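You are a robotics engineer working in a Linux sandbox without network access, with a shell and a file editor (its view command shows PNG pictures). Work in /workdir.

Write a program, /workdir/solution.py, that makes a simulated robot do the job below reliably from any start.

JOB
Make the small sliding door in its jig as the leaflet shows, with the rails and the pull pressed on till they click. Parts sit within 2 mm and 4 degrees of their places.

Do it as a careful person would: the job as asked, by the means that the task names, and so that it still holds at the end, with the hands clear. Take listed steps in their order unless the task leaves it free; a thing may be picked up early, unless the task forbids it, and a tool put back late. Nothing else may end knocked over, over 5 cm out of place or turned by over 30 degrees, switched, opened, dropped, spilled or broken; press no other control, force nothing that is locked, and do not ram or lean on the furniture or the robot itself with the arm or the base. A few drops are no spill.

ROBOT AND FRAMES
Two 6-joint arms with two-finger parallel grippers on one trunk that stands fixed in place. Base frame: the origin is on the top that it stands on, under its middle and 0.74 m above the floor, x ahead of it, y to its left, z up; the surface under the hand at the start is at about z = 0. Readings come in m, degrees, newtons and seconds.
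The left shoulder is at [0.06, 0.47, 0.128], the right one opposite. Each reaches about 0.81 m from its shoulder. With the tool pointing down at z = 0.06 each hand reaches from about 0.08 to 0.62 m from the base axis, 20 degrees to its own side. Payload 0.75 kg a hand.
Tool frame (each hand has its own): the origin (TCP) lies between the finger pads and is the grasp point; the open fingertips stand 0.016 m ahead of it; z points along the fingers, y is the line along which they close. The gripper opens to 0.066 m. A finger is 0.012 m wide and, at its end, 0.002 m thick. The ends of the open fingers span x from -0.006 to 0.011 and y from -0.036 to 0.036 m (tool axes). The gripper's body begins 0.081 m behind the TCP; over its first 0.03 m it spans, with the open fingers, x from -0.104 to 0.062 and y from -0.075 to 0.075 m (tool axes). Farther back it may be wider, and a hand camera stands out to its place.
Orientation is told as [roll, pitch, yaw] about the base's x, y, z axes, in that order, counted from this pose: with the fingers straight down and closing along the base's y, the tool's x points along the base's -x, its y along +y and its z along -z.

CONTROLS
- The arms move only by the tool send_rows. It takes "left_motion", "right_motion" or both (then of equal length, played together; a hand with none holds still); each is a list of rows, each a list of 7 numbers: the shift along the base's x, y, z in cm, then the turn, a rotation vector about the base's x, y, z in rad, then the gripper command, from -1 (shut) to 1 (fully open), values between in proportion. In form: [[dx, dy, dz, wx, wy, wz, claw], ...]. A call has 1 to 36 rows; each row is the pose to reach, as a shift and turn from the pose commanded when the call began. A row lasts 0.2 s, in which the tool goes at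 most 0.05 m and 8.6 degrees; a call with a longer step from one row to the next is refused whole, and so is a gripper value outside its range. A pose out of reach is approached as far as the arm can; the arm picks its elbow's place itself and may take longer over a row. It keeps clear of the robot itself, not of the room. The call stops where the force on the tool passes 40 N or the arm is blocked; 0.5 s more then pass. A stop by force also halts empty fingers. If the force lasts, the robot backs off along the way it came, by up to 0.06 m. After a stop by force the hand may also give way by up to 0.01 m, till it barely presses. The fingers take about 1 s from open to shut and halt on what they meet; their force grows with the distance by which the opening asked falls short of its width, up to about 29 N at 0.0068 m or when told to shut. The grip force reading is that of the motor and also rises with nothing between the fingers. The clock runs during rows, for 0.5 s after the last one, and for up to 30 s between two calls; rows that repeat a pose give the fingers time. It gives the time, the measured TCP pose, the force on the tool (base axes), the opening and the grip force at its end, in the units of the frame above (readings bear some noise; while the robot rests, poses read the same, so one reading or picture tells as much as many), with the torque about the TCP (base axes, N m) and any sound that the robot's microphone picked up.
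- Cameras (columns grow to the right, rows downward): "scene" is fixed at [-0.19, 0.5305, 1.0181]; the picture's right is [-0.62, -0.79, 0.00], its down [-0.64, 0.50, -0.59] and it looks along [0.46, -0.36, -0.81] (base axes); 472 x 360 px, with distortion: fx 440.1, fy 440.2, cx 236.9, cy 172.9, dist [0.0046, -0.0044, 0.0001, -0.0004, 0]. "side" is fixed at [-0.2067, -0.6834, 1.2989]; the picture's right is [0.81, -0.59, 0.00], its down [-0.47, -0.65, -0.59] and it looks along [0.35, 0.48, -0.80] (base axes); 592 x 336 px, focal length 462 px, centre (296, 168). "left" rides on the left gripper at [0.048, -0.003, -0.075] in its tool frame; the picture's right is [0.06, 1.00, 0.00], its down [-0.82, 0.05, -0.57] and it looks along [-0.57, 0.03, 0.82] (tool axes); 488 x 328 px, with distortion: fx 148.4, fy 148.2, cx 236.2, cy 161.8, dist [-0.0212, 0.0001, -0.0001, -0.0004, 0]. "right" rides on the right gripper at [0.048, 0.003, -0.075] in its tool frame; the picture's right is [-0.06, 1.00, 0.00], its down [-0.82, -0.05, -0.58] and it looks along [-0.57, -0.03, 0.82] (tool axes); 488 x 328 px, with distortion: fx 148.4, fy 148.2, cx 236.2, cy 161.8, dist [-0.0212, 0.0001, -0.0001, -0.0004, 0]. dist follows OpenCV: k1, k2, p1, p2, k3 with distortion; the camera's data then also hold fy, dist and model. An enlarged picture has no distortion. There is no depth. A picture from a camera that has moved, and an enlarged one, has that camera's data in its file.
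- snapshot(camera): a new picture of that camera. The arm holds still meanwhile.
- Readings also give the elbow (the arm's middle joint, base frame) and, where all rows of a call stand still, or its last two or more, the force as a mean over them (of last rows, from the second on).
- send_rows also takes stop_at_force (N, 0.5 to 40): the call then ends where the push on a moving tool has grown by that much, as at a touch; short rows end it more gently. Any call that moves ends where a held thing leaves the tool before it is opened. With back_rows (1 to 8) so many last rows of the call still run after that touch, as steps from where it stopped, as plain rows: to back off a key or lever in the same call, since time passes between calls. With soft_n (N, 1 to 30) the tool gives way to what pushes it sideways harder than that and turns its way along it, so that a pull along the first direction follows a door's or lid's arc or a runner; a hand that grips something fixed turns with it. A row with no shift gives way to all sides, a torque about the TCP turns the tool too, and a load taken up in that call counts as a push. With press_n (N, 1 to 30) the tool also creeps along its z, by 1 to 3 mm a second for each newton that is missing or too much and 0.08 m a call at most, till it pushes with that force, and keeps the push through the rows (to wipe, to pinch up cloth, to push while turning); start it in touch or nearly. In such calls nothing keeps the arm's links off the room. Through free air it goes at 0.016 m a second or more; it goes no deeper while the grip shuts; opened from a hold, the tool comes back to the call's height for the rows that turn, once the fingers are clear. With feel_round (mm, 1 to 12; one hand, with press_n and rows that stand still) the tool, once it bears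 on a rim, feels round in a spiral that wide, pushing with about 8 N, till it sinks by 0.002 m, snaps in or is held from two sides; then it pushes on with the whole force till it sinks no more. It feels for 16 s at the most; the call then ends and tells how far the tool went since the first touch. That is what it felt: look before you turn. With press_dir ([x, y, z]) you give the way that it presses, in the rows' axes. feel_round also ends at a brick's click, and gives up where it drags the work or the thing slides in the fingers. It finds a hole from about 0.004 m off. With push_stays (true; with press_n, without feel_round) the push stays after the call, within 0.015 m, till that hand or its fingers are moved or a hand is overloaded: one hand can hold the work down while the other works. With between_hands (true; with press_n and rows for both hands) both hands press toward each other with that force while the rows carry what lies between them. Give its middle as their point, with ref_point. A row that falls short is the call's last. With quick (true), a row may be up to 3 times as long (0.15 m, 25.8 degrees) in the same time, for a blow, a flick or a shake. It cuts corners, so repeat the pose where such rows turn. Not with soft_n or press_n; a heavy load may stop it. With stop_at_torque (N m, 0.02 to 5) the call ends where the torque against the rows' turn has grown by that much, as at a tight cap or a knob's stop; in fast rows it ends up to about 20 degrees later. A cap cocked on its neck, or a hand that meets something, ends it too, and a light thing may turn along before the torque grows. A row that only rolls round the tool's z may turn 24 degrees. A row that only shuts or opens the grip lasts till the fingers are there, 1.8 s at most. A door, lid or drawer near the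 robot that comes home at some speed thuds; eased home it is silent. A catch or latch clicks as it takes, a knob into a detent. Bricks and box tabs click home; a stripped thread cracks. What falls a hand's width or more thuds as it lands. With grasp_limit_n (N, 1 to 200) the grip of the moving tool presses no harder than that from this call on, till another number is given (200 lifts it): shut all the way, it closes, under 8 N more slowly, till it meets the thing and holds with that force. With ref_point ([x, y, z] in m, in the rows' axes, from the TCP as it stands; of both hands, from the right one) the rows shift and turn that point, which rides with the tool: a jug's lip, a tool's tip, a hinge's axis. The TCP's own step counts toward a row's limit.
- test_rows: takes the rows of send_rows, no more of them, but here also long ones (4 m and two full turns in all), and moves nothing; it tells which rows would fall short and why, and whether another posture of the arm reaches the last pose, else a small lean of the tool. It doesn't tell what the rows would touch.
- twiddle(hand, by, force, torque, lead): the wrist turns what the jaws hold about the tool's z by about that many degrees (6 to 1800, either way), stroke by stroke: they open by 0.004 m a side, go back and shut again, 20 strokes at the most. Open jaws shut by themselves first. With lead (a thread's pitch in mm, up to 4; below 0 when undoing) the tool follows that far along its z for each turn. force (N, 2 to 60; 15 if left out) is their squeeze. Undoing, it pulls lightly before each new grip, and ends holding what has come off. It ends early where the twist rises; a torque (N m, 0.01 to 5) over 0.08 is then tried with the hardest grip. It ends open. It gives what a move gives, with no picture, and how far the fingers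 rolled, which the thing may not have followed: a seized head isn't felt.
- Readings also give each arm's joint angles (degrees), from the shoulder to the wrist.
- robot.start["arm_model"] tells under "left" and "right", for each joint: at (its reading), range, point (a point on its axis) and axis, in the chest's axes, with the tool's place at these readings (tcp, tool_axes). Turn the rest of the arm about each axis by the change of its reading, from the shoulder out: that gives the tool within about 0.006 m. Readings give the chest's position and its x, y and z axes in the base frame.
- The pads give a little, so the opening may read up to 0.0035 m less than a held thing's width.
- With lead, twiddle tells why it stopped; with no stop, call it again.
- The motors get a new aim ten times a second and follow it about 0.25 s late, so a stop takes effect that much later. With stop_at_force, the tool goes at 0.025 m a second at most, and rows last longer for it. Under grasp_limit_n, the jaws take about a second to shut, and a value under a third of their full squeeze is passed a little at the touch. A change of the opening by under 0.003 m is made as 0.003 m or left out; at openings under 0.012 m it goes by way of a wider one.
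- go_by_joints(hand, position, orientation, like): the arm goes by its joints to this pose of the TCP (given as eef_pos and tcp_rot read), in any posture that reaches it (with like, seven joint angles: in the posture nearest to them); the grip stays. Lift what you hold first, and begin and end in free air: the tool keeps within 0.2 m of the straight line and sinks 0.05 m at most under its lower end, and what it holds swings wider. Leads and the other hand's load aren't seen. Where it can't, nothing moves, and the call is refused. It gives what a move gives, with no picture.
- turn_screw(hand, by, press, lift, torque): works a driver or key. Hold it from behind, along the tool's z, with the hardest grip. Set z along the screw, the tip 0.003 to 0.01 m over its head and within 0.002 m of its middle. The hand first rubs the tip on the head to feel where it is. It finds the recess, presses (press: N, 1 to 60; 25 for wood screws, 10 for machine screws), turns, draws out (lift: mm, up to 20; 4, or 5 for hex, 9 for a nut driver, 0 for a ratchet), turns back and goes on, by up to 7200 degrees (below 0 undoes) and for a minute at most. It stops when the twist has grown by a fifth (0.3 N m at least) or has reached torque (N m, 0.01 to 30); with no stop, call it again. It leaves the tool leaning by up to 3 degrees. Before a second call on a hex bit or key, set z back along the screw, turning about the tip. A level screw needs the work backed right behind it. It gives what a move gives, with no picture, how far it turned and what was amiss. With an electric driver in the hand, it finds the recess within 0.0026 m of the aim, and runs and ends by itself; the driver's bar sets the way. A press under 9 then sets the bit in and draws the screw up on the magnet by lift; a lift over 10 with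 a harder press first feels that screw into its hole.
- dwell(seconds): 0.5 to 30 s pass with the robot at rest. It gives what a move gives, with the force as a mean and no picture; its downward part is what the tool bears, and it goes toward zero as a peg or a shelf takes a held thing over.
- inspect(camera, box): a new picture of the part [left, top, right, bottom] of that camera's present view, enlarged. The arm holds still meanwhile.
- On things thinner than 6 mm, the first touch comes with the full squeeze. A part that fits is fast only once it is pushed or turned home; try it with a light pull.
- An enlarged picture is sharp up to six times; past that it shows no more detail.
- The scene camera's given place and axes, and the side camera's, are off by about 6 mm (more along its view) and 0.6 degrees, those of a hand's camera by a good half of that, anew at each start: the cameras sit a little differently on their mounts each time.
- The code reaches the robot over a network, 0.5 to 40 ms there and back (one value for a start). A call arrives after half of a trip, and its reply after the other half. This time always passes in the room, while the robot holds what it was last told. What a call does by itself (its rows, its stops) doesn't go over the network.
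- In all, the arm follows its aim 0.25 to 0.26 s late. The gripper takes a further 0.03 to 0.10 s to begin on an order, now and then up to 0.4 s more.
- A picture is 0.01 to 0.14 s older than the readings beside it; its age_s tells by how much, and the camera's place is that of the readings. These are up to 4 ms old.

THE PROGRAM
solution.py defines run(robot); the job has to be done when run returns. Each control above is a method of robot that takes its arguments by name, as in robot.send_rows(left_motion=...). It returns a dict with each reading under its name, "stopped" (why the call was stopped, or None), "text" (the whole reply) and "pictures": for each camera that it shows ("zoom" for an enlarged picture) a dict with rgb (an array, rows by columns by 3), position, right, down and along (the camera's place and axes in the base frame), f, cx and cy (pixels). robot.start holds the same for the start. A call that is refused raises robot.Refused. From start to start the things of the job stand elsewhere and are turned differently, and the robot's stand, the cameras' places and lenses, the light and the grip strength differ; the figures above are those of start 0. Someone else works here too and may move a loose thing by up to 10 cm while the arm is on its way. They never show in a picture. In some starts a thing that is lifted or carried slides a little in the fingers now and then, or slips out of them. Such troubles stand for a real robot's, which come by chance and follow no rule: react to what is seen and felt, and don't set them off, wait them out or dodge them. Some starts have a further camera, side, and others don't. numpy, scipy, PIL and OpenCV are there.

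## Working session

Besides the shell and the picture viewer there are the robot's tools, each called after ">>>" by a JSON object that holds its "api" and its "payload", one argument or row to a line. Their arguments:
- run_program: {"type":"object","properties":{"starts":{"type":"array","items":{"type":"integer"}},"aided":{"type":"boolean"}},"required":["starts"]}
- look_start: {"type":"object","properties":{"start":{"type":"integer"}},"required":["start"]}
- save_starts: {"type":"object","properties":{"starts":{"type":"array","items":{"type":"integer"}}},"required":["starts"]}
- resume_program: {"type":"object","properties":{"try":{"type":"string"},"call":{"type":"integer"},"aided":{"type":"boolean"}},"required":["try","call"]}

Start 0 reads:
time: 0.0
left_eef_pos: [0.2965, 0.369, 0.3326]
left_tcp_rot: [0.2, 0.6, -0.1]
left_wrist_force: [0.1, -0.1, -0.6]
left_moment: [0.01, 0.04, 0.0]
left_width: 0.0659
left_finger_force: 0.1
left_joint angles: [23.1, -15.7, 0.0, 86.3, 0.1, 110.0, 23.0]
left_elbow: [0.038, 0.4789, 0.4332]
right_eef_pos: [0.3957, -0.4705, 0.2036]
right_tcp_rot: [0.0, 0.7, 0.0]
right_wrist_force: [-0.4, -0.7, 0.4]
right_moment: [0.03, 0.02, 0.01]
right_width: 0.0659
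right_finger_force: 0.1
right_joint angles: [-0.1, -3.8, 0.0, 99.2, 0.0, 85.4, -0.1]
right_elbow: [0.1, -0.47, 0.431]
chest position: [0.0, 0.0002, 0.1279]
chest axes: [[1.0, 0.0, 0.0], [0.0, 1.0, 0.0], [0.0, 0.0, 1.0]]
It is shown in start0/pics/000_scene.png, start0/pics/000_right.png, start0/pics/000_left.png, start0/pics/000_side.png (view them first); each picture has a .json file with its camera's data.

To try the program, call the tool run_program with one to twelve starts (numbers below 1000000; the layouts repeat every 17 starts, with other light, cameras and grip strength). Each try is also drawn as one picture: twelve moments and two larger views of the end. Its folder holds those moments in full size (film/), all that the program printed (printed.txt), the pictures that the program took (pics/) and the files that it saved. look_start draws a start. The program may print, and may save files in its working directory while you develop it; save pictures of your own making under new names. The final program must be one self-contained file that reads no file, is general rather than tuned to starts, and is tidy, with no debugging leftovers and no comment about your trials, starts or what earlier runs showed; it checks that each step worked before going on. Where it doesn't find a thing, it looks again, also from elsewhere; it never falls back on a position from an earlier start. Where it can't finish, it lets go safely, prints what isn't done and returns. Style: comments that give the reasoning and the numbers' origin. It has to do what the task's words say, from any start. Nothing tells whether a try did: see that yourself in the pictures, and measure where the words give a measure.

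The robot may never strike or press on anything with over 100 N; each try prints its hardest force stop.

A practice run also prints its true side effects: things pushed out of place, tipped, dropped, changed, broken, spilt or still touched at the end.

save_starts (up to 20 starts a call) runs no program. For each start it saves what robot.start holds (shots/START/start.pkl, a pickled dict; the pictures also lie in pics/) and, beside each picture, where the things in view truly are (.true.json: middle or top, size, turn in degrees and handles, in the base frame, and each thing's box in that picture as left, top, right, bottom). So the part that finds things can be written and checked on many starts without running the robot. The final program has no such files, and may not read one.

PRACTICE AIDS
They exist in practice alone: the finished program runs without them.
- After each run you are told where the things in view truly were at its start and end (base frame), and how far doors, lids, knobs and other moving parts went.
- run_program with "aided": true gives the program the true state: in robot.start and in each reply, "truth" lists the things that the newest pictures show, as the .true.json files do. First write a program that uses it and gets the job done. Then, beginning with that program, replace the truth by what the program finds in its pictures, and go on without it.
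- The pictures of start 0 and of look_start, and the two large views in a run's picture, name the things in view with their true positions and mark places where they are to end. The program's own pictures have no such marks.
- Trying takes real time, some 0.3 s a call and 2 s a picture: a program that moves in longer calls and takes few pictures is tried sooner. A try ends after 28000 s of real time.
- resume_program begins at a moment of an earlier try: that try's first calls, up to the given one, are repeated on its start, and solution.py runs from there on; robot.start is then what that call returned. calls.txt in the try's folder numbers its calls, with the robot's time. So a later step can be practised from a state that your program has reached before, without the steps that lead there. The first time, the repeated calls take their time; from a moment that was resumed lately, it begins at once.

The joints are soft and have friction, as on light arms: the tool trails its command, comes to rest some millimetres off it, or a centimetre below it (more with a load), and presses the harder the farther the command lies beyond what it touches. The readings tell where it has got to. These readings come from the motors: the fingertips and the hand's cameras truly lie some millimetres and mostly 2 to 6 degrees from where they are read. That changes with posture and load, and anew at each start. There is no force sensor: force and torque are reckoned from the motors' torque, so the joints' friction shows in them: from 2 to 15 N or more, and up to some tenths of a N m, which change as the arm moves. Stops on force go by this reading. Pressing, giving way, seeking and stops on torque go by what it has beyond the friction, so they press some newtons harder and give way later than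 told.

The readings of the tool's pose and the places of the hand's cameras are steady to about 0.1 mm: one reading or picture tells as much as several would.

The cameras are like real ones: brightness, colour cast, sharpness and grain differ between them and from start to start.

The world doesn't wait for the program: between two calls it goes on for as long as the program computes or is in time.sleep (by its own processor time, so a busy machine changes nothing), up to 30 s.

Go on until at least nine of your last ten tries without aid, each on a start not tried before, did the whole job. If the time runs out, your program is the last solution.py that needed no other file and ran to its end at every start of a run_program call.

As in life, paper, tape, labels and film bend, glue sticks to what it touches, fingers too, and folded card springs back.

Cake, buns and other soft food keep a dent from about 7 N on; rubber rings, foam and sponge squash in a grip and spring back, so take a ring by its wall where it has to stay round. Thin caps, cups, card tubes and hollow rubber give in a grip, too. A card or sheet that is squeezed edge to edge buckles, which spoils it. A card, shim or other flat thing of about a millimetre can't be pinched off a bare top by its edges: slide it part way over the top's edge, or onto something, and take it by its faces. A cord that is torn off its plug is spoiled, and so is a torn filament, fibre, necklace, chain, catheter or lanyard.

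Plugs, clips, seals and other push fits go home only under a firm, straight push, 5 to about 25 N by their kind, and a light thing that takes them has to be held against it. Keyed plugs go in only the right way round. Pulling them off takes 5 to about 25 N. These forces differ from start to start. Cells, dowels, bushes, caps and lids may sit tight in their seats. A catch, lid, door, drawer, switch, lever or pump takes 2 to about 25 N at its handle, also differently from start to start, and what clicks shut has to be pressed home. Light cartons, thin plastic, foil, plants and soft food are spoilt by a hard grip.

```bash
cd /workdir && ls -laR . | head -50 && cat start0/pics/*.json | head -100; nproc; free -g; python3 -c "import cv2, scipy, numpy; print(cv2.__version__, scipy.__version__, numpy.__version__)"; python3 --version
```

```text
.:
total 16
drwxr-xr-x  4 agent agent 4096 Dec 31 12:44 .
drwxr-xr-x 22 root  root  4096 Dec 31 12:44 ..
drwxr-xr-x  2 agent agent 4096 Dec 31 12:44 pics
drwxr-xr-x  3 agent agent 4096 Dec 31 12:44 start0

./pics:
total 8
drwxr-xr-x 2 agent agent 4096 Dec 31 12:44 .
drwxr-xr-x 4 agent agent 4096 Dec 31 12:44 ..

./start0:
total 12
drwxr-xr-x 3 agent agent 4096 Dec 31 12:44 .
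drwxr-xr-x 4 agent agent 4096 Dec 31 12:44 ..
drwxr-xr-x 2 agent agent 4096 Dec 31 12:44 pics

./start0/pics:
total 1132
drwxr-xr-x 2 agent agent   4096 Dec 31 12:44 .
drwxr-xr-x 3 agent agent   4096 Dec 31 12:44 ..
-rw-r--r-- 1 agent agent    276 Jan  1  1970 000_left.json
-rw-r--r-- 1 agent agent 249075 Jan  1  1970 000_left.png
-rw-r--r-- 1 agent agent    279 Jan  1  1970 000_right.json
-rw-r--r-- 1 agent agent 219649 Jan  1  1970 000_right.png
-rw-r--r-- 1 agent agent    277 Jan  1  1970 000_scene.json
-rw-r--r-- 1 agent agent 286894 Jan  1  1970 000_scene.png
-rw-r--r-- 1 agent agent    200 Jan  1  1970 000_side.json
-rw-r--r-- 1 agent agent 369244 Jan  1  1970 000_side.png
{"position": [0.2489, 0.3654, 0.4078], "right": [-0.0574, 0.9984, 0.0034], "down": [0.823, 0.0454, 0.5664], "along": [0.5652, 0.0353, -0.8242], "f": 148.4, "cx": 236.2, "cy": 161.8, "fy": 148.2, "dist": [-0.0212, 0.0001, -0.0001, -0.0004, 0], "model": "radial", "age_s": 0.02}{"position": [0.3482, -0.4682, 0.2783], "right": [0.0611, 0.9981, -0.0011], "down": [0.8235, -0.0497, 0.5652], "along": [0.564, -0.0354, -0.825], "f": 148.4, "cx": 236.2, "cy": 161.8, "fy": 148.2, "dist": [-0.0212, 0.0001, -0.0001, -0.0004, 0], "model": "radial", "age_s": 0.047}{"position": [-0.19, 0.5305, 1.0181], "right": [-0.6156, -0.7881, 0.0], "down": [-0.6363, 0.4971, -0.5899], "along": [0.4649, -0.3631, -0.8075], "f": 440.1, "cx": 236.9, "cy": 172.9, "fy": 440.2, "dist": [0.0046, -0.0044, 0.0001, -0.0004, 0], "model": "radial", "age_s": 0.099}{"position": [-0.2067, -0.6834, 1.2989], "right": [0.8093, -0.5874, 0.0], "down": [-0.4726, -0.6511, -0.5938], "along": [0.3488, 0.4806, -0.8046], "f": 461.6, "cx": 296.0, "cy": 168.0, "age_s": 0.102}2
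               total        used        free      shared  buff/cache   available
Mem:               3           0           3           0           0           3
Swap:              0           0           0
4.12.0 1.16.1 2.3.5
Python 3.13.15
```

View /workdir/start0/pics/000_scene.png

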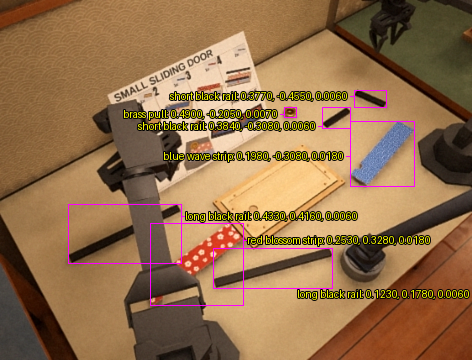

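View /workdir/start0/pics/000_right.png

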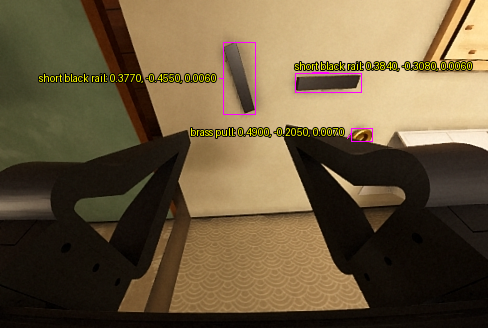

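View /workdir/start0/pics/000_left.png

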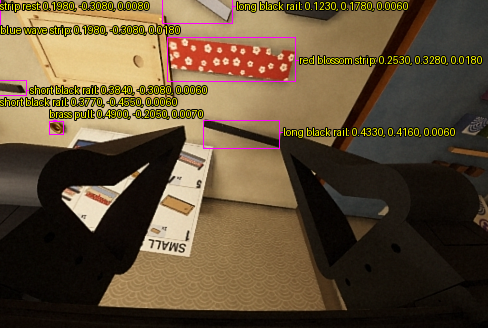

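View /workdir/start0/pics/000_side.png

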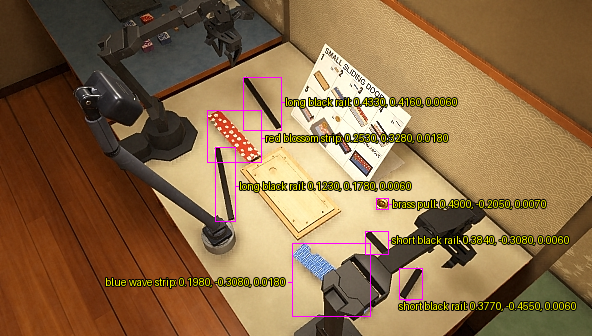

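>>> {"api": "save_starts", "payload": {
  "starts": [0,1,2,3,4,5,6,7,8,9,10,11,12,13,14,15,16]
}}

```text
shots/0: start.pkl, pics/000_scene.true.json, pics/000_right.true.json, pics/000_left.true.json, pics/000_side.true.json
shots/1: start.pkl, pics/000_scene.true.json, pics/000_right.true.json, pics/000_left.true.json, pics/000_side.true.json
shots/2: start.pkl, pics/000_scene.true.json, pics/000_right.true.json, pics/000_left.true.json, pics/000_side.true.json
shots/3: start.pkl, pics/000_scene.true.json, pics/000_right.true.json, pics/000_left.true.json, pics/000_side.true.json
shots/4: start.pkl, pics/000_scene.true.json, pics/000_right.true.json, pics/000_left.true.json, pics/000_side.true.json
shots/5: start.pkl, pics/000_scene.true.json, pics/000_right.true.json, pics/000_left.true.json, pics/000_side.true.json
shots/6: start.pkl, pics/000_scene.true.json, pics/000_right.true.json, pics/000_left.true.json, pics/000_side.true.json
shots/7: start.pkl, pics/000_scene.true.json, pics/000_right.true.json, pics/000_left.true.json, pics/000_side.true.json
shots/8: start.pkl, pics/000_scene.true.json, pics/000_right.true.json, pics/000_left.true.json, pics/000_side.true.json
shots/9: start.pkl, pics/000_scene.true.json, pics/000_right.true.json, pics/000_left.true.json, pics/000_side.true.json
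shots/10: start.pkl, pics/000_scene.true.json, pics/000_right.true.json, pics/000_left.true.json, pics/000_side.true.json
shots/11: start.pkl, pics/000_scene.true.json, pics/000_right.true.json, pics/000_left.true.json, pics/000_side.true.json
shots/12: start.pkl, pics/000_scene.true.json, pics/000_right.true.json, pics/000_left.true.json, pics/000_side.true.json
shots/13: start.pkl, pics/000_scene.true.json, pics/000_right.true.json, pics/000_left.true.json, pics/000_side.true.json
shots/14: start.pkl, pics/000_scene.true.json, pics/000_right.true.json, pics/000_left.true.json, pics/000_side.true.json
shots/15: start.pkl, pics/000_scene.true.json, pics/000_right.true.json, pics/000_left.true.json, pics/000_side.true.json
shots/16: start.pkl, pics/000_scene.true.json, pics/000_right.true.json, pics/000_left.true.json, pics/000_side.true.json
```

```bash
cd /workdir && ls -la shots/0 shots/0/pics && cat shots/0/pics/000_scene.true.json && echo && python3 -c "
import pickle
d=pickle.load(open('shots/0/start.pkl','rb'))
for k,v in d.items():
    if k=='pictures':
        for c,p in v.items():
            print(c,{a:(b.shape if a=='rgb' else b) for a,b in p.items()})
    else: print(k,v)
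"
```

```text
shots/0:
total 2036
drwxr-xr-x  3 agent agent    4096 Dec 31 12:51 .
drwxr-xr-x 19 agent agent    4096 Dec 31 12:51 ..
drwxr-xr-x  2 agent agent    4096 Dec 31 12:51 pics
-rw-r--r--  1 agent agent 2072188 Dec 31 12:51 start.pkl

shots/0/pics:
total 1132
drwxr-xr-x 2 agent agent   4096 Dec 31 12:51 .
drwxr-xr-x 3 agent agent   4096 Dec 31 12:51 ..
-rw-r--r-- 1 agent agent    276 Jan  1  1970 000_left.json
-rw-r--r-- 1 agent agent 245361 Jan  1  1970 000_left.png
-rw-r--r-- 1 agent agent   1397 Jan  1  1970 000_left.true.json
-rw-r--r-- 1 agent agent    279 Jan  1  1970 000_right.json
-rw-r--r-- 1 agent agent 224606 Jan  1  1970 000_right.png
-rw-r--r-- 1 agent agent   1266 Jan  1  1970 000_right.true.json
-rw-r--r-- 1 agent agent    277 Jan  1  1970 000_scene.json
-rw-r--r-- 1 agent agent 286404 Jan  1  1970 000_scene.png
-rw-r--r-- 1 agent agent   1383 Jan  1  1970 000_scene.true.json
-rw-r--r-- 1 agent agent    200 Jan  1  1970 000_side.json
-rw-r--r-- 1 agent agent 357046 Jan  1  1970 000_side.png
-rw-r--r-- 1 agent agent   1384 Jan  1  1970 000_side.true.json
{"time_s": 0.0, "things": [{"name": "red blossom strip", "centre": [0.253, 0.328, 0.018], "size": [0.269, 0.056, 0.004], "yaw": -88.0, "tilt": 0, "foot_top_z": [0.016, 0.02], "box": [150, 223, 243, 305]}, {"name": "blue wave strip", "centre": [0.198, -0.308, 0.018], "size": [0.269, 0.056, 0.004], "yaw": -79.0, "tilt": 0, "foot_top_z": [0.016, 0.02], "box": [350, 121, 414, 186]}, {"name": "long black rail", "centre": [0.123, 0.178, 0.006], "size": [0.3, 0.02, 0.012], "yaw": 68.0, "tilt": 0, "foot_top_z": [0.0, 0.012], "box": [213, 248, 332, 288]}, {"name": "short black rail", "centre": [0.384, -0.308, 0.006], "size": [0.02, 0.103, 0.012], "yaw": -180.0, "tilt": 0, "foot_top_z": [0.0, 0.012], "box":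 [322, 107, 350, 128]}, {"name": "long black rail", "centre": [0.433, 0.416, 0.006], "size": [0.3, 0.02, 0.012], "yaw": 82.0, "tilt": 0, "foot_top_z": [0.0, 0.012], "box": [68, 204, 181, 263]}, {"name": "short black rail", "centre": [0.377, -0.455, 0.006], "size": [0.02, 0.103, 0.012], "yaw": 107.0, "tilt": 0, "foot_top_z": [0.0, 0.012], "box": [354, 90, 386, 107]}, {"name": "brass pull", "centre": [0.49, -0.205, 0.007], "size": [0.04, 0.04, 0.014], "yaw": -133.0, "tilt": 0, "foot_top_z": [0.0, 0.015], "box": [284, 107, 296, 117]}, {"name": "strip rest", "centre": [0.198, -0.308, 0.008], "size": [0.2, 0.04, 0.016], "yaw": -78.0, "tilt": 0, "foot_top_z": [0.0, 0.016]}]}
stopped None
text time: 0.0
left_eef_pos: [0.2965, 0.369, 0.3326]
left_tcp_rot: [0.2, 0.6, -0.1]
left_wrist_force: [0.1, -0.1, -0.6]
left_moment: [0.01, 0.04, 0.0]
left_width: 0.0659
left_finger_force: 0.1
left_joint angles: [23.1, -15.7, 0.0, 86.3, 0.1, 110.0, 23.0]
left_elbow: [0.038, 0.4789, 0.4332]
right_eef_pos: [0.3957, -0.4705, 0.2036]
right_tcp_rot: [0.0, 0.7, 0.0]
right_wrist_force: [-0.4, -0.7, 0.4]
right_moment: [0.03, 0.02, 0.01]
right_width: 0.0659
right_finger_force: 0.1
right_joint angles: [-0.1, -3.8, 0.0, 99.2, 0.0, 85.4, -0.1]
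right_elbow: [0.1, -0.47, 0.431]
chest position: [0.0, 0.0002, 0.1279]
chest axes: [[1.0, 0.0, 0.0], [0.0, 1.0, 0.0], [0.0, 0.0, 1.0]]
time 0.0
left_eef_pos [0.2965, 0.369, 0.3326]
left_tcp_rot [0.2, 0.6, -0.1]
left_wrist_force [0.1, -0.1, -0.6]
left_moment [0.01, 0.04, 0.0]
left_width 0.0659
left_finger_force 0.1
left_joint angles [23.1, -15.7, 0.0, 86.3, 0.1, 110.0, 23.0]
left_elbow [0.038, 0.4789, 0.4332]
right_eef_pos [0.3957, -0.4705, 0.2036]
right_tcp_rot [0.0, 0.7, 0.0]
right_wrist_force [-0.4, -0.7, 0.4]
right_moment [0.03, 0.02, 0.01]
right_width 0.0659
right_finger_force 0.1
right_joint angles [-0.1, -3.8, 0.0, 99.2, 0.0, 85.4, -0.1]
right_elbow [0.1, -0.47, 0.431]
chest position [0.0, 0.0002, 0.1279]
chest axes [[1.0, 0.0, 0.0], [0.0, 1.0, 0.0], [0.0, 0.0, 1.0]]
scene {'position': array([-0.19  ,  0.5305,  1.0181]), 'right': array([-0.6156, -0.7881,  0.    ]), 'down': array([-0.6363,  0.4971, -0.5899]), 'along': array([ 0.4649, -0.3631, -0.8075]), 'f': 440.1, 'cx': 236.9, 'cy': 172.9, 'fy': 440.2, 'dist': array([ 0.0046, -0.0044,  0.0001, -0.0004,  0.    ]), 'model': 'radial', 'age_s': 0.099, 'rgb': (360, 472, 3)}
right {'position': array([ 0.3482, -0.4682,  0.2783]), 'right': array([ 0.0611,  0.9981, -0.0011]), 'down': array([ 0.8235, -0.0497,  0.5652]), 'along': array([ 0.564 , -0.0354, -0.825 ]), 'f': 148.4, 'cx': 236.2, 'cy': 161.8, 'fy': 148.2, 'dist': array([-0.0212,  0.0001, -0.0001, -0.0004,  0.    ]), 'model': 'radial', 'age_s': 0.047, 'rgb': (328, 488, 3)}
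left {'position': array([0.2489, 0.3654, 0.4078]), 'right': array([-0.0574,  0.9984,  0.0034]), 'down': array([0.823 , 0.0454, 0.5664]), 'along': array([ 0.5652,  0.0353, -0.8242]), 'f': 148.4, 'cx': 236.2, 'cy': 161.8, 'fy': 148.2, 'dist': array([-0.0212,  0.0001, -0.0001, -0.0004,  0.    ]), 'model': 'radial', 'age_s': 0.02, 'rgb': (328, 488, 3)}
side {'position': array([-0.2067, -0.6834,  1.2989]), 'right': array([ 0.8093, -0.5874,  0.    ]), 'down': array([-0.4726, -0.6511, -0.5938]), 'along': array([ 0.3488,  0.4806, -0.8046]), 'f': 461.6, 'cx': 296.0, 'cy': 168.0, 'age_s': 0.102, 'rgb': (336, 592, 3)}
arm_model {'left': {'at': [23.07, -15.66, 0.0, 86.33, 0.11, 110.01, 22.99], 'range': [[-175.0, 175.0], [-104.0, 70.0], [0.0, 0.0], [2.0, 178.0], [-175.0, 175.0], [-105.0, 126.0], [-175.0, 175.0]], 'point': [[0.06, 0.47, -0.048], [0.06, 0.47, 0.0], [0.06, 0.47, 0.0], [0.0382, 0.4793, 0.305], [0.2119, 0.4053, 0.3712], [0.2987, 0.3683, 0.4043], [0.2975, 0.3687, 0.2995]], 'axis': [[0.0, 0.0, -1.0], [0.3919, 0.92, 0.0], [0.0, 0.0, 0.0], [0.3919, 0.92, 0.0], [-0.8681, 0.3698, -0.331], [0.3924, 0.9198, -0.0018], [0.0115, -0.003, 0.9999]], 'slides': [False, False, False, False, False, False, False], 'tcp': [0.2965, 0.3689, 0.2046], 'tool_axes': [[-0.9999, 0.0013, 0.0107], [0.0013, 1.0, 0.003], [-0.0107, 0.003, -0.9999]]}, 'right': {'at': [-0.08, -3.8, 0.0, 99.16, -0.02, 85.37, -0.11], 'range': [[-175.0, 175.0], [-104.0, 70.0], [0.0, 0.0], [2.0, 178.0], [-175.0, 175.0], [-105.0, 126.0], [-175.0, 175.0]], 'point': [[0.06, -0.47, -0.048], [0.06, -0.47, 0.0], [0.06, -0.47, 0.0], [0.0995, -0.4701, 0.3033], [0.2987, -0.4703, 0.2846], [0.3982, -0.4705, 0.2753], [0.3969, -0.4705, 0.1706]], 'axis': [[0.0, 0.0, 1.0], [0.0014, 1.0, 0.0], [0.0, 0.0, 0.0], [0.0014, 1.0, 0.0], [0.9956, -0.0014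, -0.0934], [0.0013, 1.0, -0.0004], [-0.0128, -0.0004, -0.9999]], 'slides': [False, False, False, False, False, False, False], 'tcp': [0.3957, -0.4705, 0.0756], 'tool_axes': [[-0.9999, 0.0003, 0.012], [0.0003, 1.0, -0.0004], [-0.012, -0.0004, -0.9999]]}}
```

```bash
cd /workdir && cat > summ.py <<'E'
import json,glob,pickle
for s in range(17):
    d=pickle.load(open(f'shots/{s}/start.pkl','rb'))
    seen={}
    for f in glob.glob(f'shots/{s}/pics/*.true.json'):
        for t in json.load(open(f))['things']:
            seen[(t['name'],tuple(t['centre']))]=t
    print('start',s, {c:(p['rgb'].shape[:2],p['f'],list(p['position'].round(2))) for c,p in d['pictures'].items() if c in('scene','side')}.__repr__().replace('np.float64',''), d['pictures']['left']['rgb'].shape,d['pictures']['left']['f'], d['arm_model']['left']['point'][0], d['chest position'])
    for k,t in sorted(seen.items()):
        print('   ',t['name'],t['centre'],t['size'],t['yaw'],{a:b for a,b in t.items() if a not in('name','centre','size','yaw','box','tilt','foot_top_z')} or '')
E
python3 summ.py
```

```text
start 0 {'scene': ((360, 472), 440.1, [(-0.19), (0.53), (1.02)]), 'side': ((336, 592), 461.6, [(-0.21), (-0.68), (1.3)])} (328, 488, 3) 148.4 [0.06, 0.47, -0.048] [0.0, 0.0002, 0.1279]
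    blue wave strip [0.198, -0.308, 0.018] [0.269, 0.056, 0.004] -79.0 
    brass pull [0.49, -0.205, 0.007] [0.04, 0.04, 0.014] -133.0 
    long black rail [0.123, 0.178, 0.006] [0.3, 0.02, 0.012] 68.0 
    long black rail [0.433, 0.416, 0.006] [0.3, 0.02, 0.012] 82.0 
    red blossom strip [0.253, 0.328, 0.018] [0.269, 0.056, 0.004] -88.0 
    short black rail [0.377, -0.455, 0.006] [0.02, 0.103, 0.012] 107.0 
    short black rail [0.384, -0.308, 0.006] [0.02, 0.103, 0.012] -180.0 
    strip rest [0.198, -0.308, 0.008] [0.2, 0.04, 0.016] -78.0 
start 1 {'scene': ((360, 472), 382.9, [(-0.44), (0.59), (0.76)]), 'side': ((336, 592), 461.6, [(-0.19), (-0.75), (1.29)])} (328, 488, 3) 148.4 [0.06, 0.47, -0.048] [-0.0001, 0.0001, 0.1279]
    blue wave strip [0.291, -0.388, 0.018] [0.269, 0.056, 0.004] -78.0 
    brass pull [0.071, -0.337, 0.007] [0.04, 0.04, 0.014] 95.0 
    door leaflet [0.535, -0.062, 0.133] [0.42, 0.193, 0.265] -83.0 
    long black rail [0.264, 0.304, 0.006] [0.3, 0.02, 0.012] -86.0 
    long black rail [0.348, 0.336, 0.006] [0.3, 0.02, 0.012] 91.0 
    red blossom strip [0.114, 0.226, 0.018] [0.269, 0.056, 0.004] -88.0 
    short black rail [0.039, -0.248, 0.006] [0.02, 0.103, 0.012] 104.0 
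    short black rail [0.169, -0.264, 0.006] [0.02, 0.103, 0.012] 89.0 
    sliding door core [0.231, -0.08, 0.015] [0.3, 0.144, 0.021] -90.0 
    strip rest [0.114, 0.226, 0.008] [0.2, 0.04, 0.016] -89.0 
start 2 {'scene': ((360, 472), 496.7, [(-0.48), (-0.78), (1.51)]), 'side': ((336, 592), 347.3, [(-0.22), (0.47), (0.85)])} (328, 488, 3) 148.4 [0.06, 0.47, -0.048] [-0.0, -0.0002, 0.1281]
    blue wave strip [0.255, -0.351, 0.018] [0.269, 0.056, 0.004] -101.0 
    brass pull [0.509, -0.358, 0.007] [0.04, 0.04, 0.014] 72.0 
    door leaflet [0.609, 0.09, 0.133] [0.42, 0.193, 0.265] -91.0 
    long black rail [0.348, 0.321, 0.006] [0.3, 0.02, 0.012] -87.0 
    long black rail [0.453, 0.151, 0.006] [0.3, 0.02, 0.012] 88.0 
    red blossom strip [0.259, 0.303, 0.018] [0.269, 0.056, 0.004] -101.0 
    short black rail [0.092, -0.316, 0.006] [0.02, 0.103, 0.012] -124.0 
    short black rail [0.443, -0.205, 0.006] [0.02, 0.103, 0.012] -88.0 
    sliding door core [0.281, -0.03, 0.015] [0.3, 0.144, 0.021] -90.0 
    strip rest [0.255, -0.351, 0.008] [0.2, 0.04, 0.016] -100.0 
    strip rest [0.259, 0.303, 0.008] [0.2, 0.04, 0.016] -102.0 
start 3 {'scene': ((360, 472), 385.6, [(-0.33), (-0.74), (0.67)]), 'side': ((336, 592), 461.6, [(-0.21), (-0.19), (1.48)])} (328, 488, 3) 148.4 [0.06, 0.47, -0.048] [0.0001, -0.0, 0.1279]
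    blue wave strip [0.228, -0.374, 0.018] [0.269, 0.056, 0.004] -74.0 
    brass pull [0.362, -0.484, 0.007] [0.04, 0.04, 0.014] 69.0 
    door leaflet [0.59, 0.013, 0.133] [0.42, 0.193, 0.265] -91.0 
    long black rail [0.288, 0.341, 0.006] [0.3, 0.02, 0.012] 115.0 
    long black rail [0.442, 0.304, 0.006] [0.3, 0.02, 0.012] 93.0 
    red blossom strip [0.098, 0.188, 0.018] [0.269, 0.056, 0.004] -108.0 
    short black rail [0.389, -0.361, 0.006] [0.02, 0.103, 0.012] -166.0 
    short black rail [0.431, -0.005, 0.006] [0.02, 0.103, 0.012] 21.0 
    sliding door core [0.281, -0.03, 0.015] [0.3, 0.144, 0.021] -90.0 
    strip rest [0.228, -0.374, 0.008] [0.2, 0.04, 0.016] -72.0 
start 4 {'scene': ((360, 472), 496.7, [(-0.24), (-0.85), (1.06)]), 'side': ((336, 592), 309.8, [(-0.08), (0.79), (0.83)])} (328, 488, 3) 148.4 [0.06, 0.47, -0.048] [-0.0001, -0.0001, 0.1282]
    blue wave strip [0.177, -0.295, 0.018] [0.269, 0.056, 0.004] -71.0 
    brass pull [0.355, -0.384, 0.007] [0.04, 0.04, 0.014] 107.0 
    door leaflet [0.571, 0.057, 0.133] [0.42, 0.193, 0.265] -96.0 
    long black rail [0.131, 0.106, 0.006] [0.3, 0.02, 0.012] 83.0 
    long black rail [0.35, 0.445, 0.006] [0.3, 0.02, 0.012] -74.0 
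    red blossom strip [0.245, 0.454, 0.018] [0.269, 0.056, 0.004] -91.0 
    short black rail [0.317, -0.205, 0.006] [0.02, 0.103, 0.012] -166.0 
    short black rail [0.419, -0.235, 0.006] [0.02, 0.103, 0.012] 36.0 
    sliding door core [0.281, 0.07, 0.015] [0.3, 0.144, 0.021] -90.0 
    strip rest [0.177, -0.295, 0.008] [0.2, 0.04, 0.016] -70.0 
start 5 {'scene': ((360, 472), 420.4, [(-0.32), (0.58), (0.77)]), 'side': ((336, 592), 461.6, [(-0.85), (-1.7), (1.33)])} (328, 488, 3) 148.4 [0.06, 0.47, -0.048] [0.0001, 0.0, 0.1281]
    blue wave strip [0.215, -0.417, 0.018] [0.269, 0.056, 0.004] -89.0 
    brass pull [0.437, -0.449, 0.007] [0.04, 0.04, 0.014] 81.0 
    door leaflet [0.553, -0.165, 0.133] [0.42, 0.193, 0.265] -86.0 
    long black rail [0.181, 0.288, 0.006] [0.3, 0.02, 0.012] -105.0 
    long black rail [0.389, 0.249, 0.006] [0.3, 0.02, 0.012] -101.0 
    red blossom strip [0.084, 0.168, 0.018] [0.269, 0.056, 0.004] -90.0 
    short black rail [0.087, -0.201, 0.006] [0.02, 0.103, 0.012] -44.0 
    short black rail [0.341, -0.399, 0.006] [0.02, 0.103, 0.012] 145.0 
    sliding door core [0.281, -0.08, 0.015] [0.3, 0.144, 0.021] -90.0 
    strip rest [0.084, 0.168, 0.008] [0.2, 0.04, 0.016] -92.0 
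    strip rest [0.215, -0.417, 0.008] [0.2, 0.04, 0.016] -88.0 
start 6 {'scene': ((360, 472), 496.7, [(-0.35), (-1.28), (1.22)]), 'side': ((336, 592), 461.6, [(-0.84), (0.99), (1.22)])} (328, 488, 3) 148.4 [0.06, 0.47, -0.048] [-0.0, -0.0001, 0.128]
    blue wave strip [0.228, -0.307, 0.018] [0.269, 0.056, 0.004] -94.0 
    brass pull [0.091, -0.1, 0.007] [0.04, 0.04, 0.014] 177.0 
    long black rail [0.289, 0.369, 0.006] [0.3, 0.02, 0.012] -94.0 
    long black rail [0.365, 0.363, 0.006] [0.3, 0.02, 0.012] -80.0 
    red blossom strip [0.107, 0.244, 0.018] [0.269, 0.056, 0.004] -117.0 
    short black rail [0.381, -0.177, 0.006] [0.02, 0.103, 0.012] -100.0 
    short black rail [0.393, -0.279, 0.006] [0.02, 0.103, 0.012] -164.0 
    strip rest [0.107, 0.244, 0.008] [0.2, 0.04, 0.016] -118.0 
    strip rest [0.228, -0.307, 0.008] [0.2, 0.04, 0.016] -92.0 
start 7 {'scene': ((360, 472), 401.0, [(-0.04), (-0.54), (0.92)]), 'side': ((336, 592), 461.6, [(-0.6), (0.96), (1.38)])} (328, 488, 3) 148.4 [0.06, 0.47, -0.048] [0.0003, 0.0002, 0.1279]
    blue wave strip [0.222, -0.251, 0.018] [0.269, 0.056, 0.004] -92.0 
    brass pull [0.096, -0.171, 0.007] [0.04, 0.04, 0.014] 68.0 
    long black rail [0.107, 0.168, 0.006] [0.3, 0.02, 0.012] 74.0 
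    long black rail [0.499, 0.413, 0.006] [0.3, 0.02, 0.012] -146.0 
    red blossom strip [0.235, 0.401, 0.018] [0.269, 0.056, 0.004] -95.0 
    short black rail [0.339, -0.147, 0.006] [0.02, 0.103, 0.012] -151.0 
    short black rail [0.429, -0.189, 0.006] [0.02, 0.103, 0.012] 9.0 
start 8 {'scene': ((360, 472), 372.6, [(-0.11), (-0.52), (0.96)]), 'side': ((336, 592), 461.6, [(-0.5), (-1.21), (1.21)])} (328, 488, 3) 148.4 [0.06, 0.47, -0.048] [0.0001, 0.0, 0.1278]
    blue wave strip [0.221, -0.365, 0.018] [0.269, 0.056, 0.004] -91.0 
    brass pull [0.321, -0.462, 0.007] [0.04, 0.04, 0.014] -39.0 
    door leaflet [0.58, 0.014, 0.133] [0.42, 0.193, 0.265] -99.0 
    long black rail [0.283, 0.365, 0.006] [0.3, 0.02, 0.012] -92.0 
    long black rail [0.407, 0.308, 0.006] [0.3, 0.02, 0.012] -93.0 
    red blossom strip [0.135, 0.221, 0.018] [0.269, 0.056, 0.004] -86.0 
    short black rail [0.141, -0.22, 0.006] [0.02, 0.103, 0.012] -3.0 
    short black rail [0.34, -0.367, 0.006] [0.02, 0.103, 0.012] -124.0 
    sliding door core [0.281, -0.03, 0.015] [0.3, 0.144, 0.021] -90.0 
start 9 {'scene': ((360, 472), 496.7, [(-0.36), (-0.91), (1.47)]), 'side': ((336, 592), 364.7, [(0.09), (-0.74), (0.72)])} (328, 488, 3) 148.4 [0.06, 0.47, -0.048] [0.0001, 0.0, 0.128]
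    blue wave strip [0.108, -0.23, 0.018] [0.269, 0.056, 0.004] -68.0 
    brass pull [0.282, -0.401, 0.007] [0.04, 0.04, 0.014] 72.0 
    door leaflet [0.618, -0.027, 0.133] [0.42, 0.193, 0.265] -91.0 
    long black rail [0.322, 0.338, 0.006] [0.3, 0.02, 0.012] -80.0 
    long black rail [0.434, 0.218, 0.006] [0.3, 0.02, 0.012] 105.0 
    red blossom strip [0.137, 0.25, 0.018] [0.269, 0.056, 0.004] -99.0 
    short black rail [0.298, -0.308, 0.006] [0.02, 0.103, 0.012] 30.0 
    short black rail [0.452, -0.133, 0.006] [0.02, 0.103, 0.012] 5.0 
    sliding door core [0.281, -0.03, 0.015] [0.3, 0.144, 0.021] -90.0 
start 10 {'scene': ((360, 472), 421.7, [(-0.17), (-0.51), (0.93)]), 'side': ((336, 592), 461.6, [(-0.36), (0.87), (1.1)])} (328, 488, 3) 148.4 [0.06, 0.47, -0.048] [0.0002, -0.0001, 0.128]
    blue wave strip [0.109, -0.194, 0.018] [0.269, 0.056, 0.004] -116.0 
    brass pull [0.346, -0.291, 0.007] [0.04, 0.04, 0.014] -121.0 
    long black rail [0.11, 0.161, 0.006] [0.3, 0.02, 0.012] -84.0 
    long black rail [0.432, 0.356, 0.006] [0.3, 0.02, 0.012] -75.0 
    red blossom strip [0.292, 0.421, 0.018] [0.269, 0.056, 0.004] -103.0 
    short black rail [0.33, -0.172, 0.006] [0.02, 0.103, 0.012] 94.0 
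    short black rail [0.432, 0.001, 0.006] [0.02, 0.103, 0.012] 142.0 
    sliding door core [0.281, 0.07, 0.015] [0.3, 0.144, 0.021] -90.0 
    strip rest [0.109, -0.194, 0.008] [0.2, 0.04, 0.016] -115.0 
    strip rest [0.292, 0.421, 0.008] [0.2, 0.04, 0.016] -104.0 
start 11 {'scene': ((360, 472), 496.7, [(-0.23), (-0.67), (1.24)]), 'side': ((336, 592), 461.6, [(0.41), (-1.01), (1.56)])} (328, 488, 3) 148.4 [0.06, 0.47, -0.048] [0.0001, -0.0001, 0.128]
    blue wave strip [0.222, -0.366, 0.018] [0.269, 0.056, 0.004] -91.0 
    brass pull [0.502, -0.273, 0.007] [0.04, 0.04, 0.014] 37.0 
    door leaflet [0.62, 0.001, 0.133] [0.42, 0.193, 0.265] -90.0 
    long black rail [0.282, 0.307, 0.006] [0.3, 0.02, 0.012] -91.0 
    long black rail [0.414, 0.223, 0.006] [0.3, 0.02, 0.012] -98.0 
    red blossom strip [0.109, 0.189, 0.018] [0.269, 0.056, 0.004] -96.0 
    short black rail [0.062, -0.203, 0.006] [0.02, 0.103, 0.012] -161.0 
    short black rail [0.34, -0.395, 0.006] [0.02, 0.103, 0.012] -81.0 
    sliding door core [0.281, -0.03, 0.015] [0.3, 0.144, 0.021] -90.0 
    strip rest [0.222, -0.366, 0.008] [0.2, 0.04, 0.016] -89.0 
start 12 {'scene': ((360, 472), 428.2, [(-0.23), (-0.77), (0.77)]), 'side': ((336, 592), 461.6, [(-0.49), (-1.33), (1.2)])} (328, 488, 3) 148.4 [0.06, 0.47, -0.048] [0.0, -0.0001, 0.128]
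    blue wave strip [0.266, -0.359, 0.018] [0.269, 0.056, 0.004] -95.0 
    brass pull [0.058, -0.286, 0.007] [0.04, 0.04, 0.014] 7.0 
    long black rail [0.093, 0.246, 0.006] [0.3, 0.02, 0.012] -113.0 
    long black rail [0.303, 0.35, 0.006] [0.3, 0.02, 0.012] -85.0 
    red blossom strip [0.225, 0.326, 0.018] [0.269, 0.056, 0.004] -88.0 
    short black rail [0.104, -0.028, 0.006] [0.02, 0.103, 0.012] -175.0 
    short black rail [0.419, -0.428, 0.006] [0.02, 0.103, 0.012] -27.0 
start 13 {'scene': ((360, 472), 403.4, [(-0.04), (-0.83), (0.88)]), 'side': ((336, 592), 375.7, [(-0.21), (0.5), (0.98)])} (328, 488, 3) 148.4 [0.06, 0.47, -0.048] [-0.0001, -0.0, 0.1279]
    blue wave strip [0.255, -0.367, 0.018] [0.269, 0.056, 0.004] -90.0 
    brass pull [0.011, -0.332, 0.007] [0.04, 0.04, 0.014] -16.0 
    long black rail [0.312, 0.318, 0.006] [0.3, 0.02, 0.012] 99.0 
    long black rail [0.428, 0.224, 0.006] [0.3, 0.02, 0.012] 72.0 
    red blossom strip [0.14, 0.276, 0.018] [0.269, 0.056, 0.004] -117.0 
    short black rail [0.378, -0.259, 0.006] [0.02, 0.103, 0.012] -9.0 
    short black rail [0.448, -0.359, 0.006] [0.02, 0.103, 0.012] -88.0 
start 14 {'scene': ((360, 472), 496.7, [(-0.26), (-1.04), (0.84)]), 'side': ((336, 592), 422.5, [(-0.25), (-0.38), (0.98)])} (328, 488, 3) 148.4 [0.06, 0.47, -0.048] [-0.0, -0.0, 0.1281]
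    blue wave strip [0.238, -0.254, 0.018] [0.269, 0.056, 0.004] -88.0 
    brass pull [0.397, -0.28, 0.007] [0.04, 0.04, 0.014] 89.0 
    door leaflet [0.55, 0.134, 0.133] [0.42, 0.193, 0.265] -91.0 
    long black rail [0.353, 0.491, 0.006] [0.3, 0.02, 0.012] -96.0 
    long black rail [0.417, 0.303, 0.006] [0.3, 0.02, 0.012] -89.0 
    red blossom strip [0.254, 0.45, 0.018] [0.269, 0.056, 0.004] -81.0 
    short black rail [0.085, -0.028, 0.006] [0.02, 0.103, 0.012] -14.0 
    short black rail [0.371, -0.171, 0.006] [0.02, 0.103, 0.012] -123.0 
    strip rest [0.254, 0.45, 0.008] [0.2, 0.04, 0.016] -83.0 
start 15 {'scene': ((360, 472), 386.7, [(-0.2), (-0.39), (0.92)]), 'side': ((336, 592), 461.6, [(-0.53), (-0.76), (1.49)])} (328, 488, 3) 148.4 [0.06, 0.47, -0.048] [-0.0002, 0.0002, 0.128]
    blue wave strip [0.227, -0.26, 0.018] [0.269, 0.056, 0.004] -117.0 
    brass pull [0.427, -0.358, 0.007] [0.04, 0.04, 0.014] -89.0 
    door leaflet [0.579, 0.152, 0.133] [0.42, 0.193, 0.265] -88.0 
    long black rail [0.326, 0.403, 0.006] [0.3, 0.02, 0.012] -94.0 
    long black rail [0.413, 0.414, 0.006] [0.3, 0.02, 0.012] 87.0 
    red blossom strip [0.224, 0.388, 0.018] [0.269, 0.056, 0.004] -88.0 
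    short black rail [0.112, -0.034, 0.006] [0.02, 0.103, 0.012] 90.0 
    short black rail [0.429, -0.103, 0.006] [0.02, 0.103, 0.012] -1.0 
    sliding door core [0.281, 0.07, 0.015] [0.3, 0.144, 0.021] -90.0 
    strip rest [0.227, -0.26, 0.008] [0.2, 0.04, 0.016] -115.0 
start 16 {'scene': ((360, 472), 496.7, [(-0.21), (-1.0), (0.84)]), 'side': ((336, 592), 357.0, [(0.54), (-0.66), (0.66)])} (328, 488, 3) 148.4 [0.06, 0.47, -0.048] [0.0, -0.0, 0.1279]
    blue wave strip [0.225, -0.248, 0.018] [0.269, 0.056, 0.004] -88.0 
    brass pull [0.083, -0.198, 0.007] [0.04, 0.04, 0.014] -10.0 
    door leaflet [0.608, 0.159, 0.133] [0.42, 0.193, 0.265] -93.0 
    long black rail [0.057, 0.204, 0.006] [0.3, 0.02, 0.012] 135.0 
    long black rail [0.363, 0.45, 0.006] [0.3, 0.02, 0.012] 74.0 
    red blossom strip [0.226, 0.449, 0.018] [0.269, 0.056, 0.004] -82.0 
    short black rail [0.371, -0.195, 0.006] [0.02, 0.103, 0.012] 119.0 
    short black rail [0.427, 0.011, 0.006] [0.02, 0.103, 0.012] -45.0 
    sliding door core [0.281, 0.07, 0.015] [0.3, 0.144, 0.021] -90.0 
    strip rest [0.226, 0.449, 0.008] [0.2, 0.04, 0.016] -84.0 
```

```bash
cd /workdir && python3 -c "
from PIL import Image
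ims=[Image.open(f'shots/{s}/pics/000_scene.png') for s in range(17)]
W=max(i.width for i in ims);H=max(i.height for i in ims)
for k,sub in enumerate([ims[:9],ims[9:]]):
    m=Image.new('RGB',(W*3,H*3))
    for j,i in enumerate(sub): m.paste(i,((j%3)*W,(j//3)*H))
    m.save(f'/tmp/m{k}.png');print(m.size)
"
```

```text
(1416, 1080)
(1416, 1080)
```

View /tmp/m0.png

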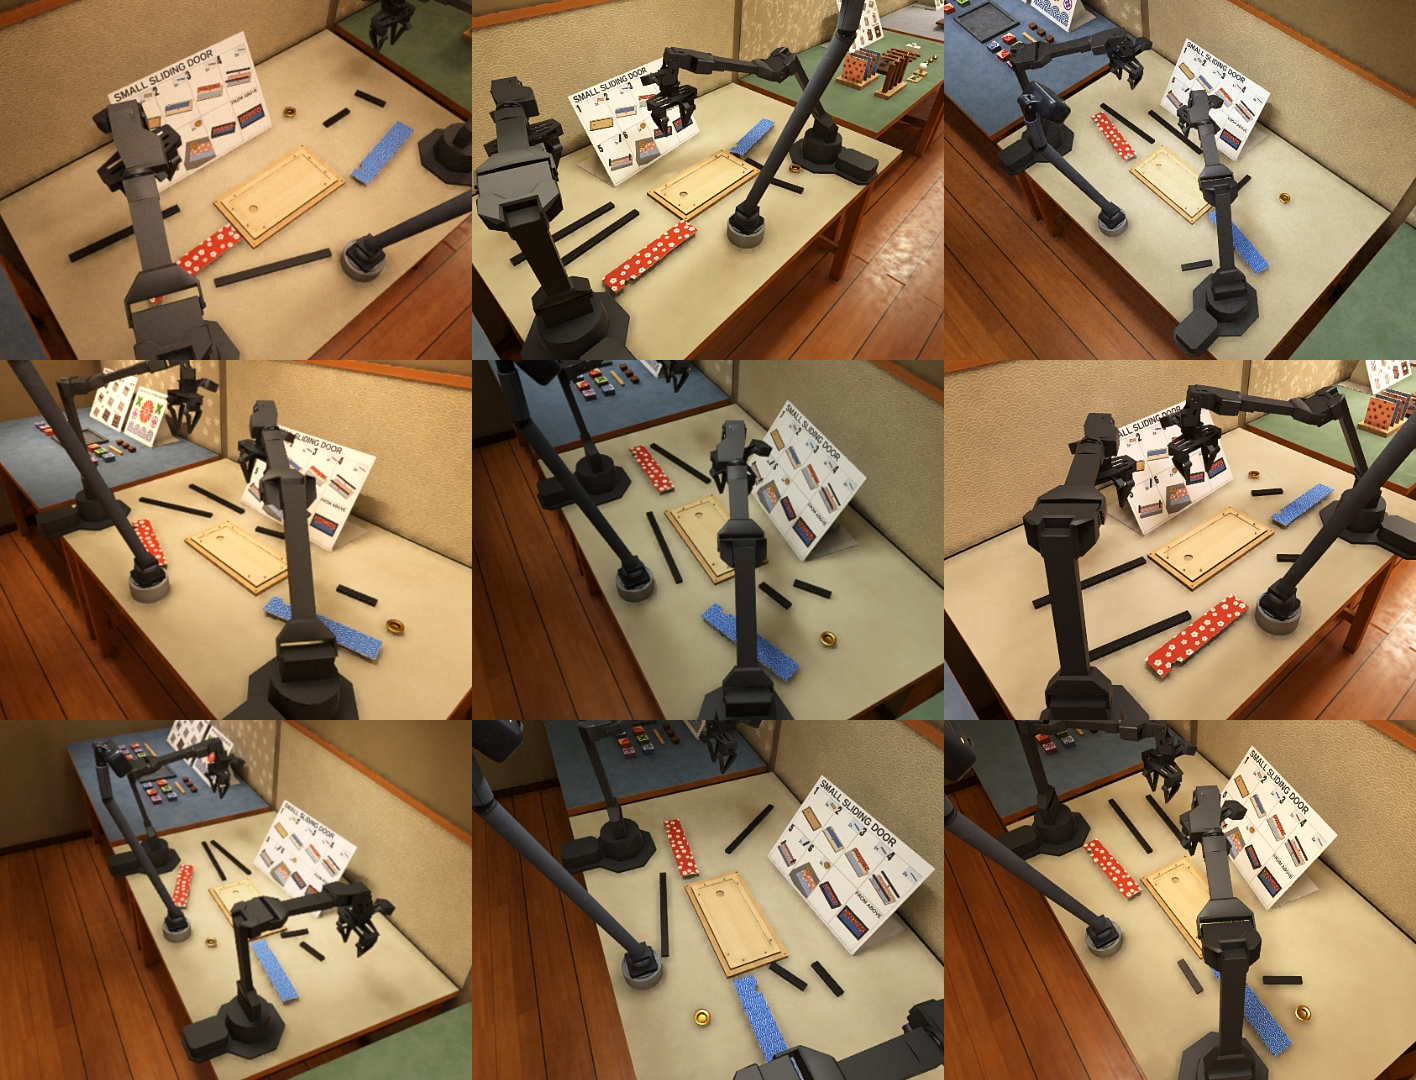

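```bash
cd /workdir && cat > solution.py <<'E'
def run(robot):
    for box in ([290,50,470,200],[300,60,380,130],[350,80,430,150],[390,110,470,190],[290,110,370,180],[320,140,400,215],[360,160,440,240],[200,130,330,270],[205,140,270,200],[240,215,320,270],[210,250,300,340],[180,95,235,165]):
        r=robot.inspect(camera='scene',box=box)
        print({k:(v.shape if k=='rgb' else v) for k,v in r['pictures']['zoom'].items()}, r.keys(), r.get('time'))
    print(robot.start.get('truth'))
    print([a for a in dir(robot) if not a.startswith('_')])
E
```

```text
(no output)
```

>>> {"api": "run_program", "payload": {
  "starts": [7],
  "aided": true
}}

```text
start 7: the program ran to its end; ended at 0 s after 12 calls; force stops 0; side effects: none; picture: runs/002_start7/film.png
truly, at the start (base frame, m): red blossom strip middle [0.235, 0.401, 0.018], turned -95.0 degrees; blue wave strip middle [0.222, -0.251, 0.018], turned -92.0 degrees; long black rail middle [0.107, 0.168, 0.006], turned 74.0 degrees; short black rail middle [0.339, -0.147, 0.006], turned -151.0 degrees; long black rail middle [0.499, 0.413, 0.006], turned -146.0 degrees; short black rail middle [0.429, -0.189, 0.006], turned 9.0 degrees; brass pull middle [0.096, -0.171, 0.007], turned 68.0 degrees
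truly, at the end (base frame, m): red blossom strip middle [0.235, 0.401, 0.018], turned -95.0 degrees; blue wave strip middle [0.222, -0.251, 0.018], turned -92.0 degrees; long black rail middle [0.107, 0.168, 0.006], turned 74.0 degrees; short black rail middle [0.339, -0.147, 0.006], turned -151.0 degrees; long black rail middle [0.499, 0.413, 0.006], turned -146.0 degrees; short black rail middle [0.429, -0.189, 0.006], turned 9.0 degrees; brass pull middle [0.096, -0.171, 0.007], turned 68.0 degrees
'position': array([-0.0358, -0.5426,  0.9194]), 'right': array([ 0.9348, -0.3552,  0.    ]), 'down': array([-0.2694, -0.7089, -0.6519]), 'along': array([ 0.2316,  0.6094, -0.7583]), 'f': 2387.1, 'cx': 232.4, 'cy': 195.7, 'age_s': 0.08, 'rgb': (357, 472, 3)} dict_keys(['stopped', 'text', '5.95 times; it has an f, cx and cy of its own', 'truth', 'pictures']) None
{'position': array([-0.0358, -0.5426,  0.9194]), 'right': array([ 0.9348, -0.3552,  0.    ]), 'down': array([-0.2694, -0.7089, -0.6519]), 'along': array([ 0.2316,  0.6094, -0.7583]), 'f': 2366.6, 'cx': -18.4, 'cy': -231.9, 'age_s': 0.087, 'rgb': (357, 472, 3)} dict_keys(['stopped', 'text', '5.90 times; it has an f, cx and cy of its own', 'truth', 'pictures']) None
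{'position': array([-0.0358, -0.5426,  0.9194]), 'right': array([ 0.9348, -0.3552,  0.    ]), 'down': array([-0.2694, -0.7089, -0.6519]), 'along': array([ 0.2316,  0.6094, -0.7583]), 'f': 1593.6, 'cx': 163.8, 'cy': -306.3, 'age_s': 0.084, 'rgb': (357, 472, 3)} dict_keys(['stopped', 'text', '3.97 times; it has an f, cx and cy of its own', 'truth', 'pictures']) None
{'position': array([-0.0358, -0.5426,  0.9194]), 'right': array([ 0.9348, -0.3552,  0.    ]), 'down': array([-0.2694, -0.7089, -0.6519]), 'along': array([ 0.2316,  0.6094, -0.7583]), 'f': 2046.5, 'cx': 386.0, 'cy': 397.4, 'age_s': 0.09, 'rgb': (357, 472, 3)} dict_keys(['stopped', 'text', '5.10 times; it has an f, cx and cy of its own', 'truth', 'pictures']) None
[{'name': 'red blossom strip', 'centre': [0.235, 0.401, 0.018], 'size': [0.269, 0.056, 0.004], 'yaw': -95.0, 'tilt': 0, 'foot_top_z': [0.016, 0.02]}, {'name': 'blue wave strip', 'centre': [0.222, -0.251, 0.018], 'size': [0.269, 0.056, 0.004], 'yaw': -92.0, 'tilt': 0, 'foot_top_z': [0.016, 0.02]}, {'name': 'long black rail', 'centre': [0.107, 0.168, 0.006], 'size': [0.3, 0.02, 0.012], 'yaw': 74.0, 'tilt': 0, 'foot_top_z': [0.0, 0.012]}, {'name': 'short black rail', 'centre': [0.339, -0.147, 0.006], 'size': [0.02, 0.103, 0.012], 'yaw': -151.0, 'tilt': 0, 'foot_top_z': [0.0, 0.012]}, {'name': 'long black rail', 'centre': [0.499, 0.413, 0.006], 'size': [0.3, 0.02, 0.012], 'yaw': -146.0, 'tilt': 0, 'foot_top_z': [0.0, 0.012]}, {'name': 'short black rail', 'centre': [0.429, -0.189, 0.006], 'size': [0.02, 0.103, 0.012], 'yaw': 9.0, 'tilt': 0, 'foot_top_z': [0.0, 0.012]}, {'name': 'brass pull', 'centre': [0.096, -0.171, 0.007], 'size': [0.04, 0.04, 0.014], 'yaw': 68.0, 'tilt': 0, 'foot_top_z': [0.0, 0.015]}]
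['Refused', 'start']
```

```bash
cd /workdir && ls runs/002_start7 runs/002_start7/pics && cat > mont.py <<'E'
import sys
from PIL import Image
def mont(files,out,cols=3,scale=1):
    ims=[Image.open(f) if isinstance(f,str) else f for f in files]
    if scale!=1: ims=[i.resize((int(i.width*scale),int(i.height*scale)),Image.LANCZOS) for i in ims]
    W=max(i.width for i in ims);H=max(i.height for i in ims)
    rows=(len(ims)+cols-1)//cols
    m=Image.new('RGB',(W*cols,H*rows))
    for j,i in enumerate(ims): m.paste(i,((j%cols)*W,(j//cols)*H))
    m.save(out)
if __name__=='__main__':
    mont(sys.argv[4:],sys.argv[1],int(sys.argv[2]),float(sys.argv[3]))
E
cd runs/002_start7/pics; python3 /workdir/mont.py /tmp/m0.png 3 1 $(ls *zoom.png | head -7);  python3 /workdir/mont.py /tmp/m1.png 3 1 $(ls *zoom.png | tail -5)
```

```text
runs/002_start7:
calls.txt
film
film.png
pics
printed.txt
solution.py

runs/002_start7/pics:
000_left.json
000_left.png
000_right.json
000_right.png
000_scene.json
000_scene.png
000_side.json
000_side.png
001_zoom.json
001_zoom.png
002_zoom.json
002_zoom.png
003_zoom.json
003_zoom.png
004_zoom.json
004_zoom.png
005_zoom.json
005_zoom.png
006_zoom.json
006_zoom.png
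007_zoom.json
007_zoom.png
008_zoom.json
008_zoom.png
009_zoom.json
009_zoom.png
010_zoom.json
010_zoom.png
011_zoom.json
011_zoom.png
012_zoom.json
012_zoom.png
```

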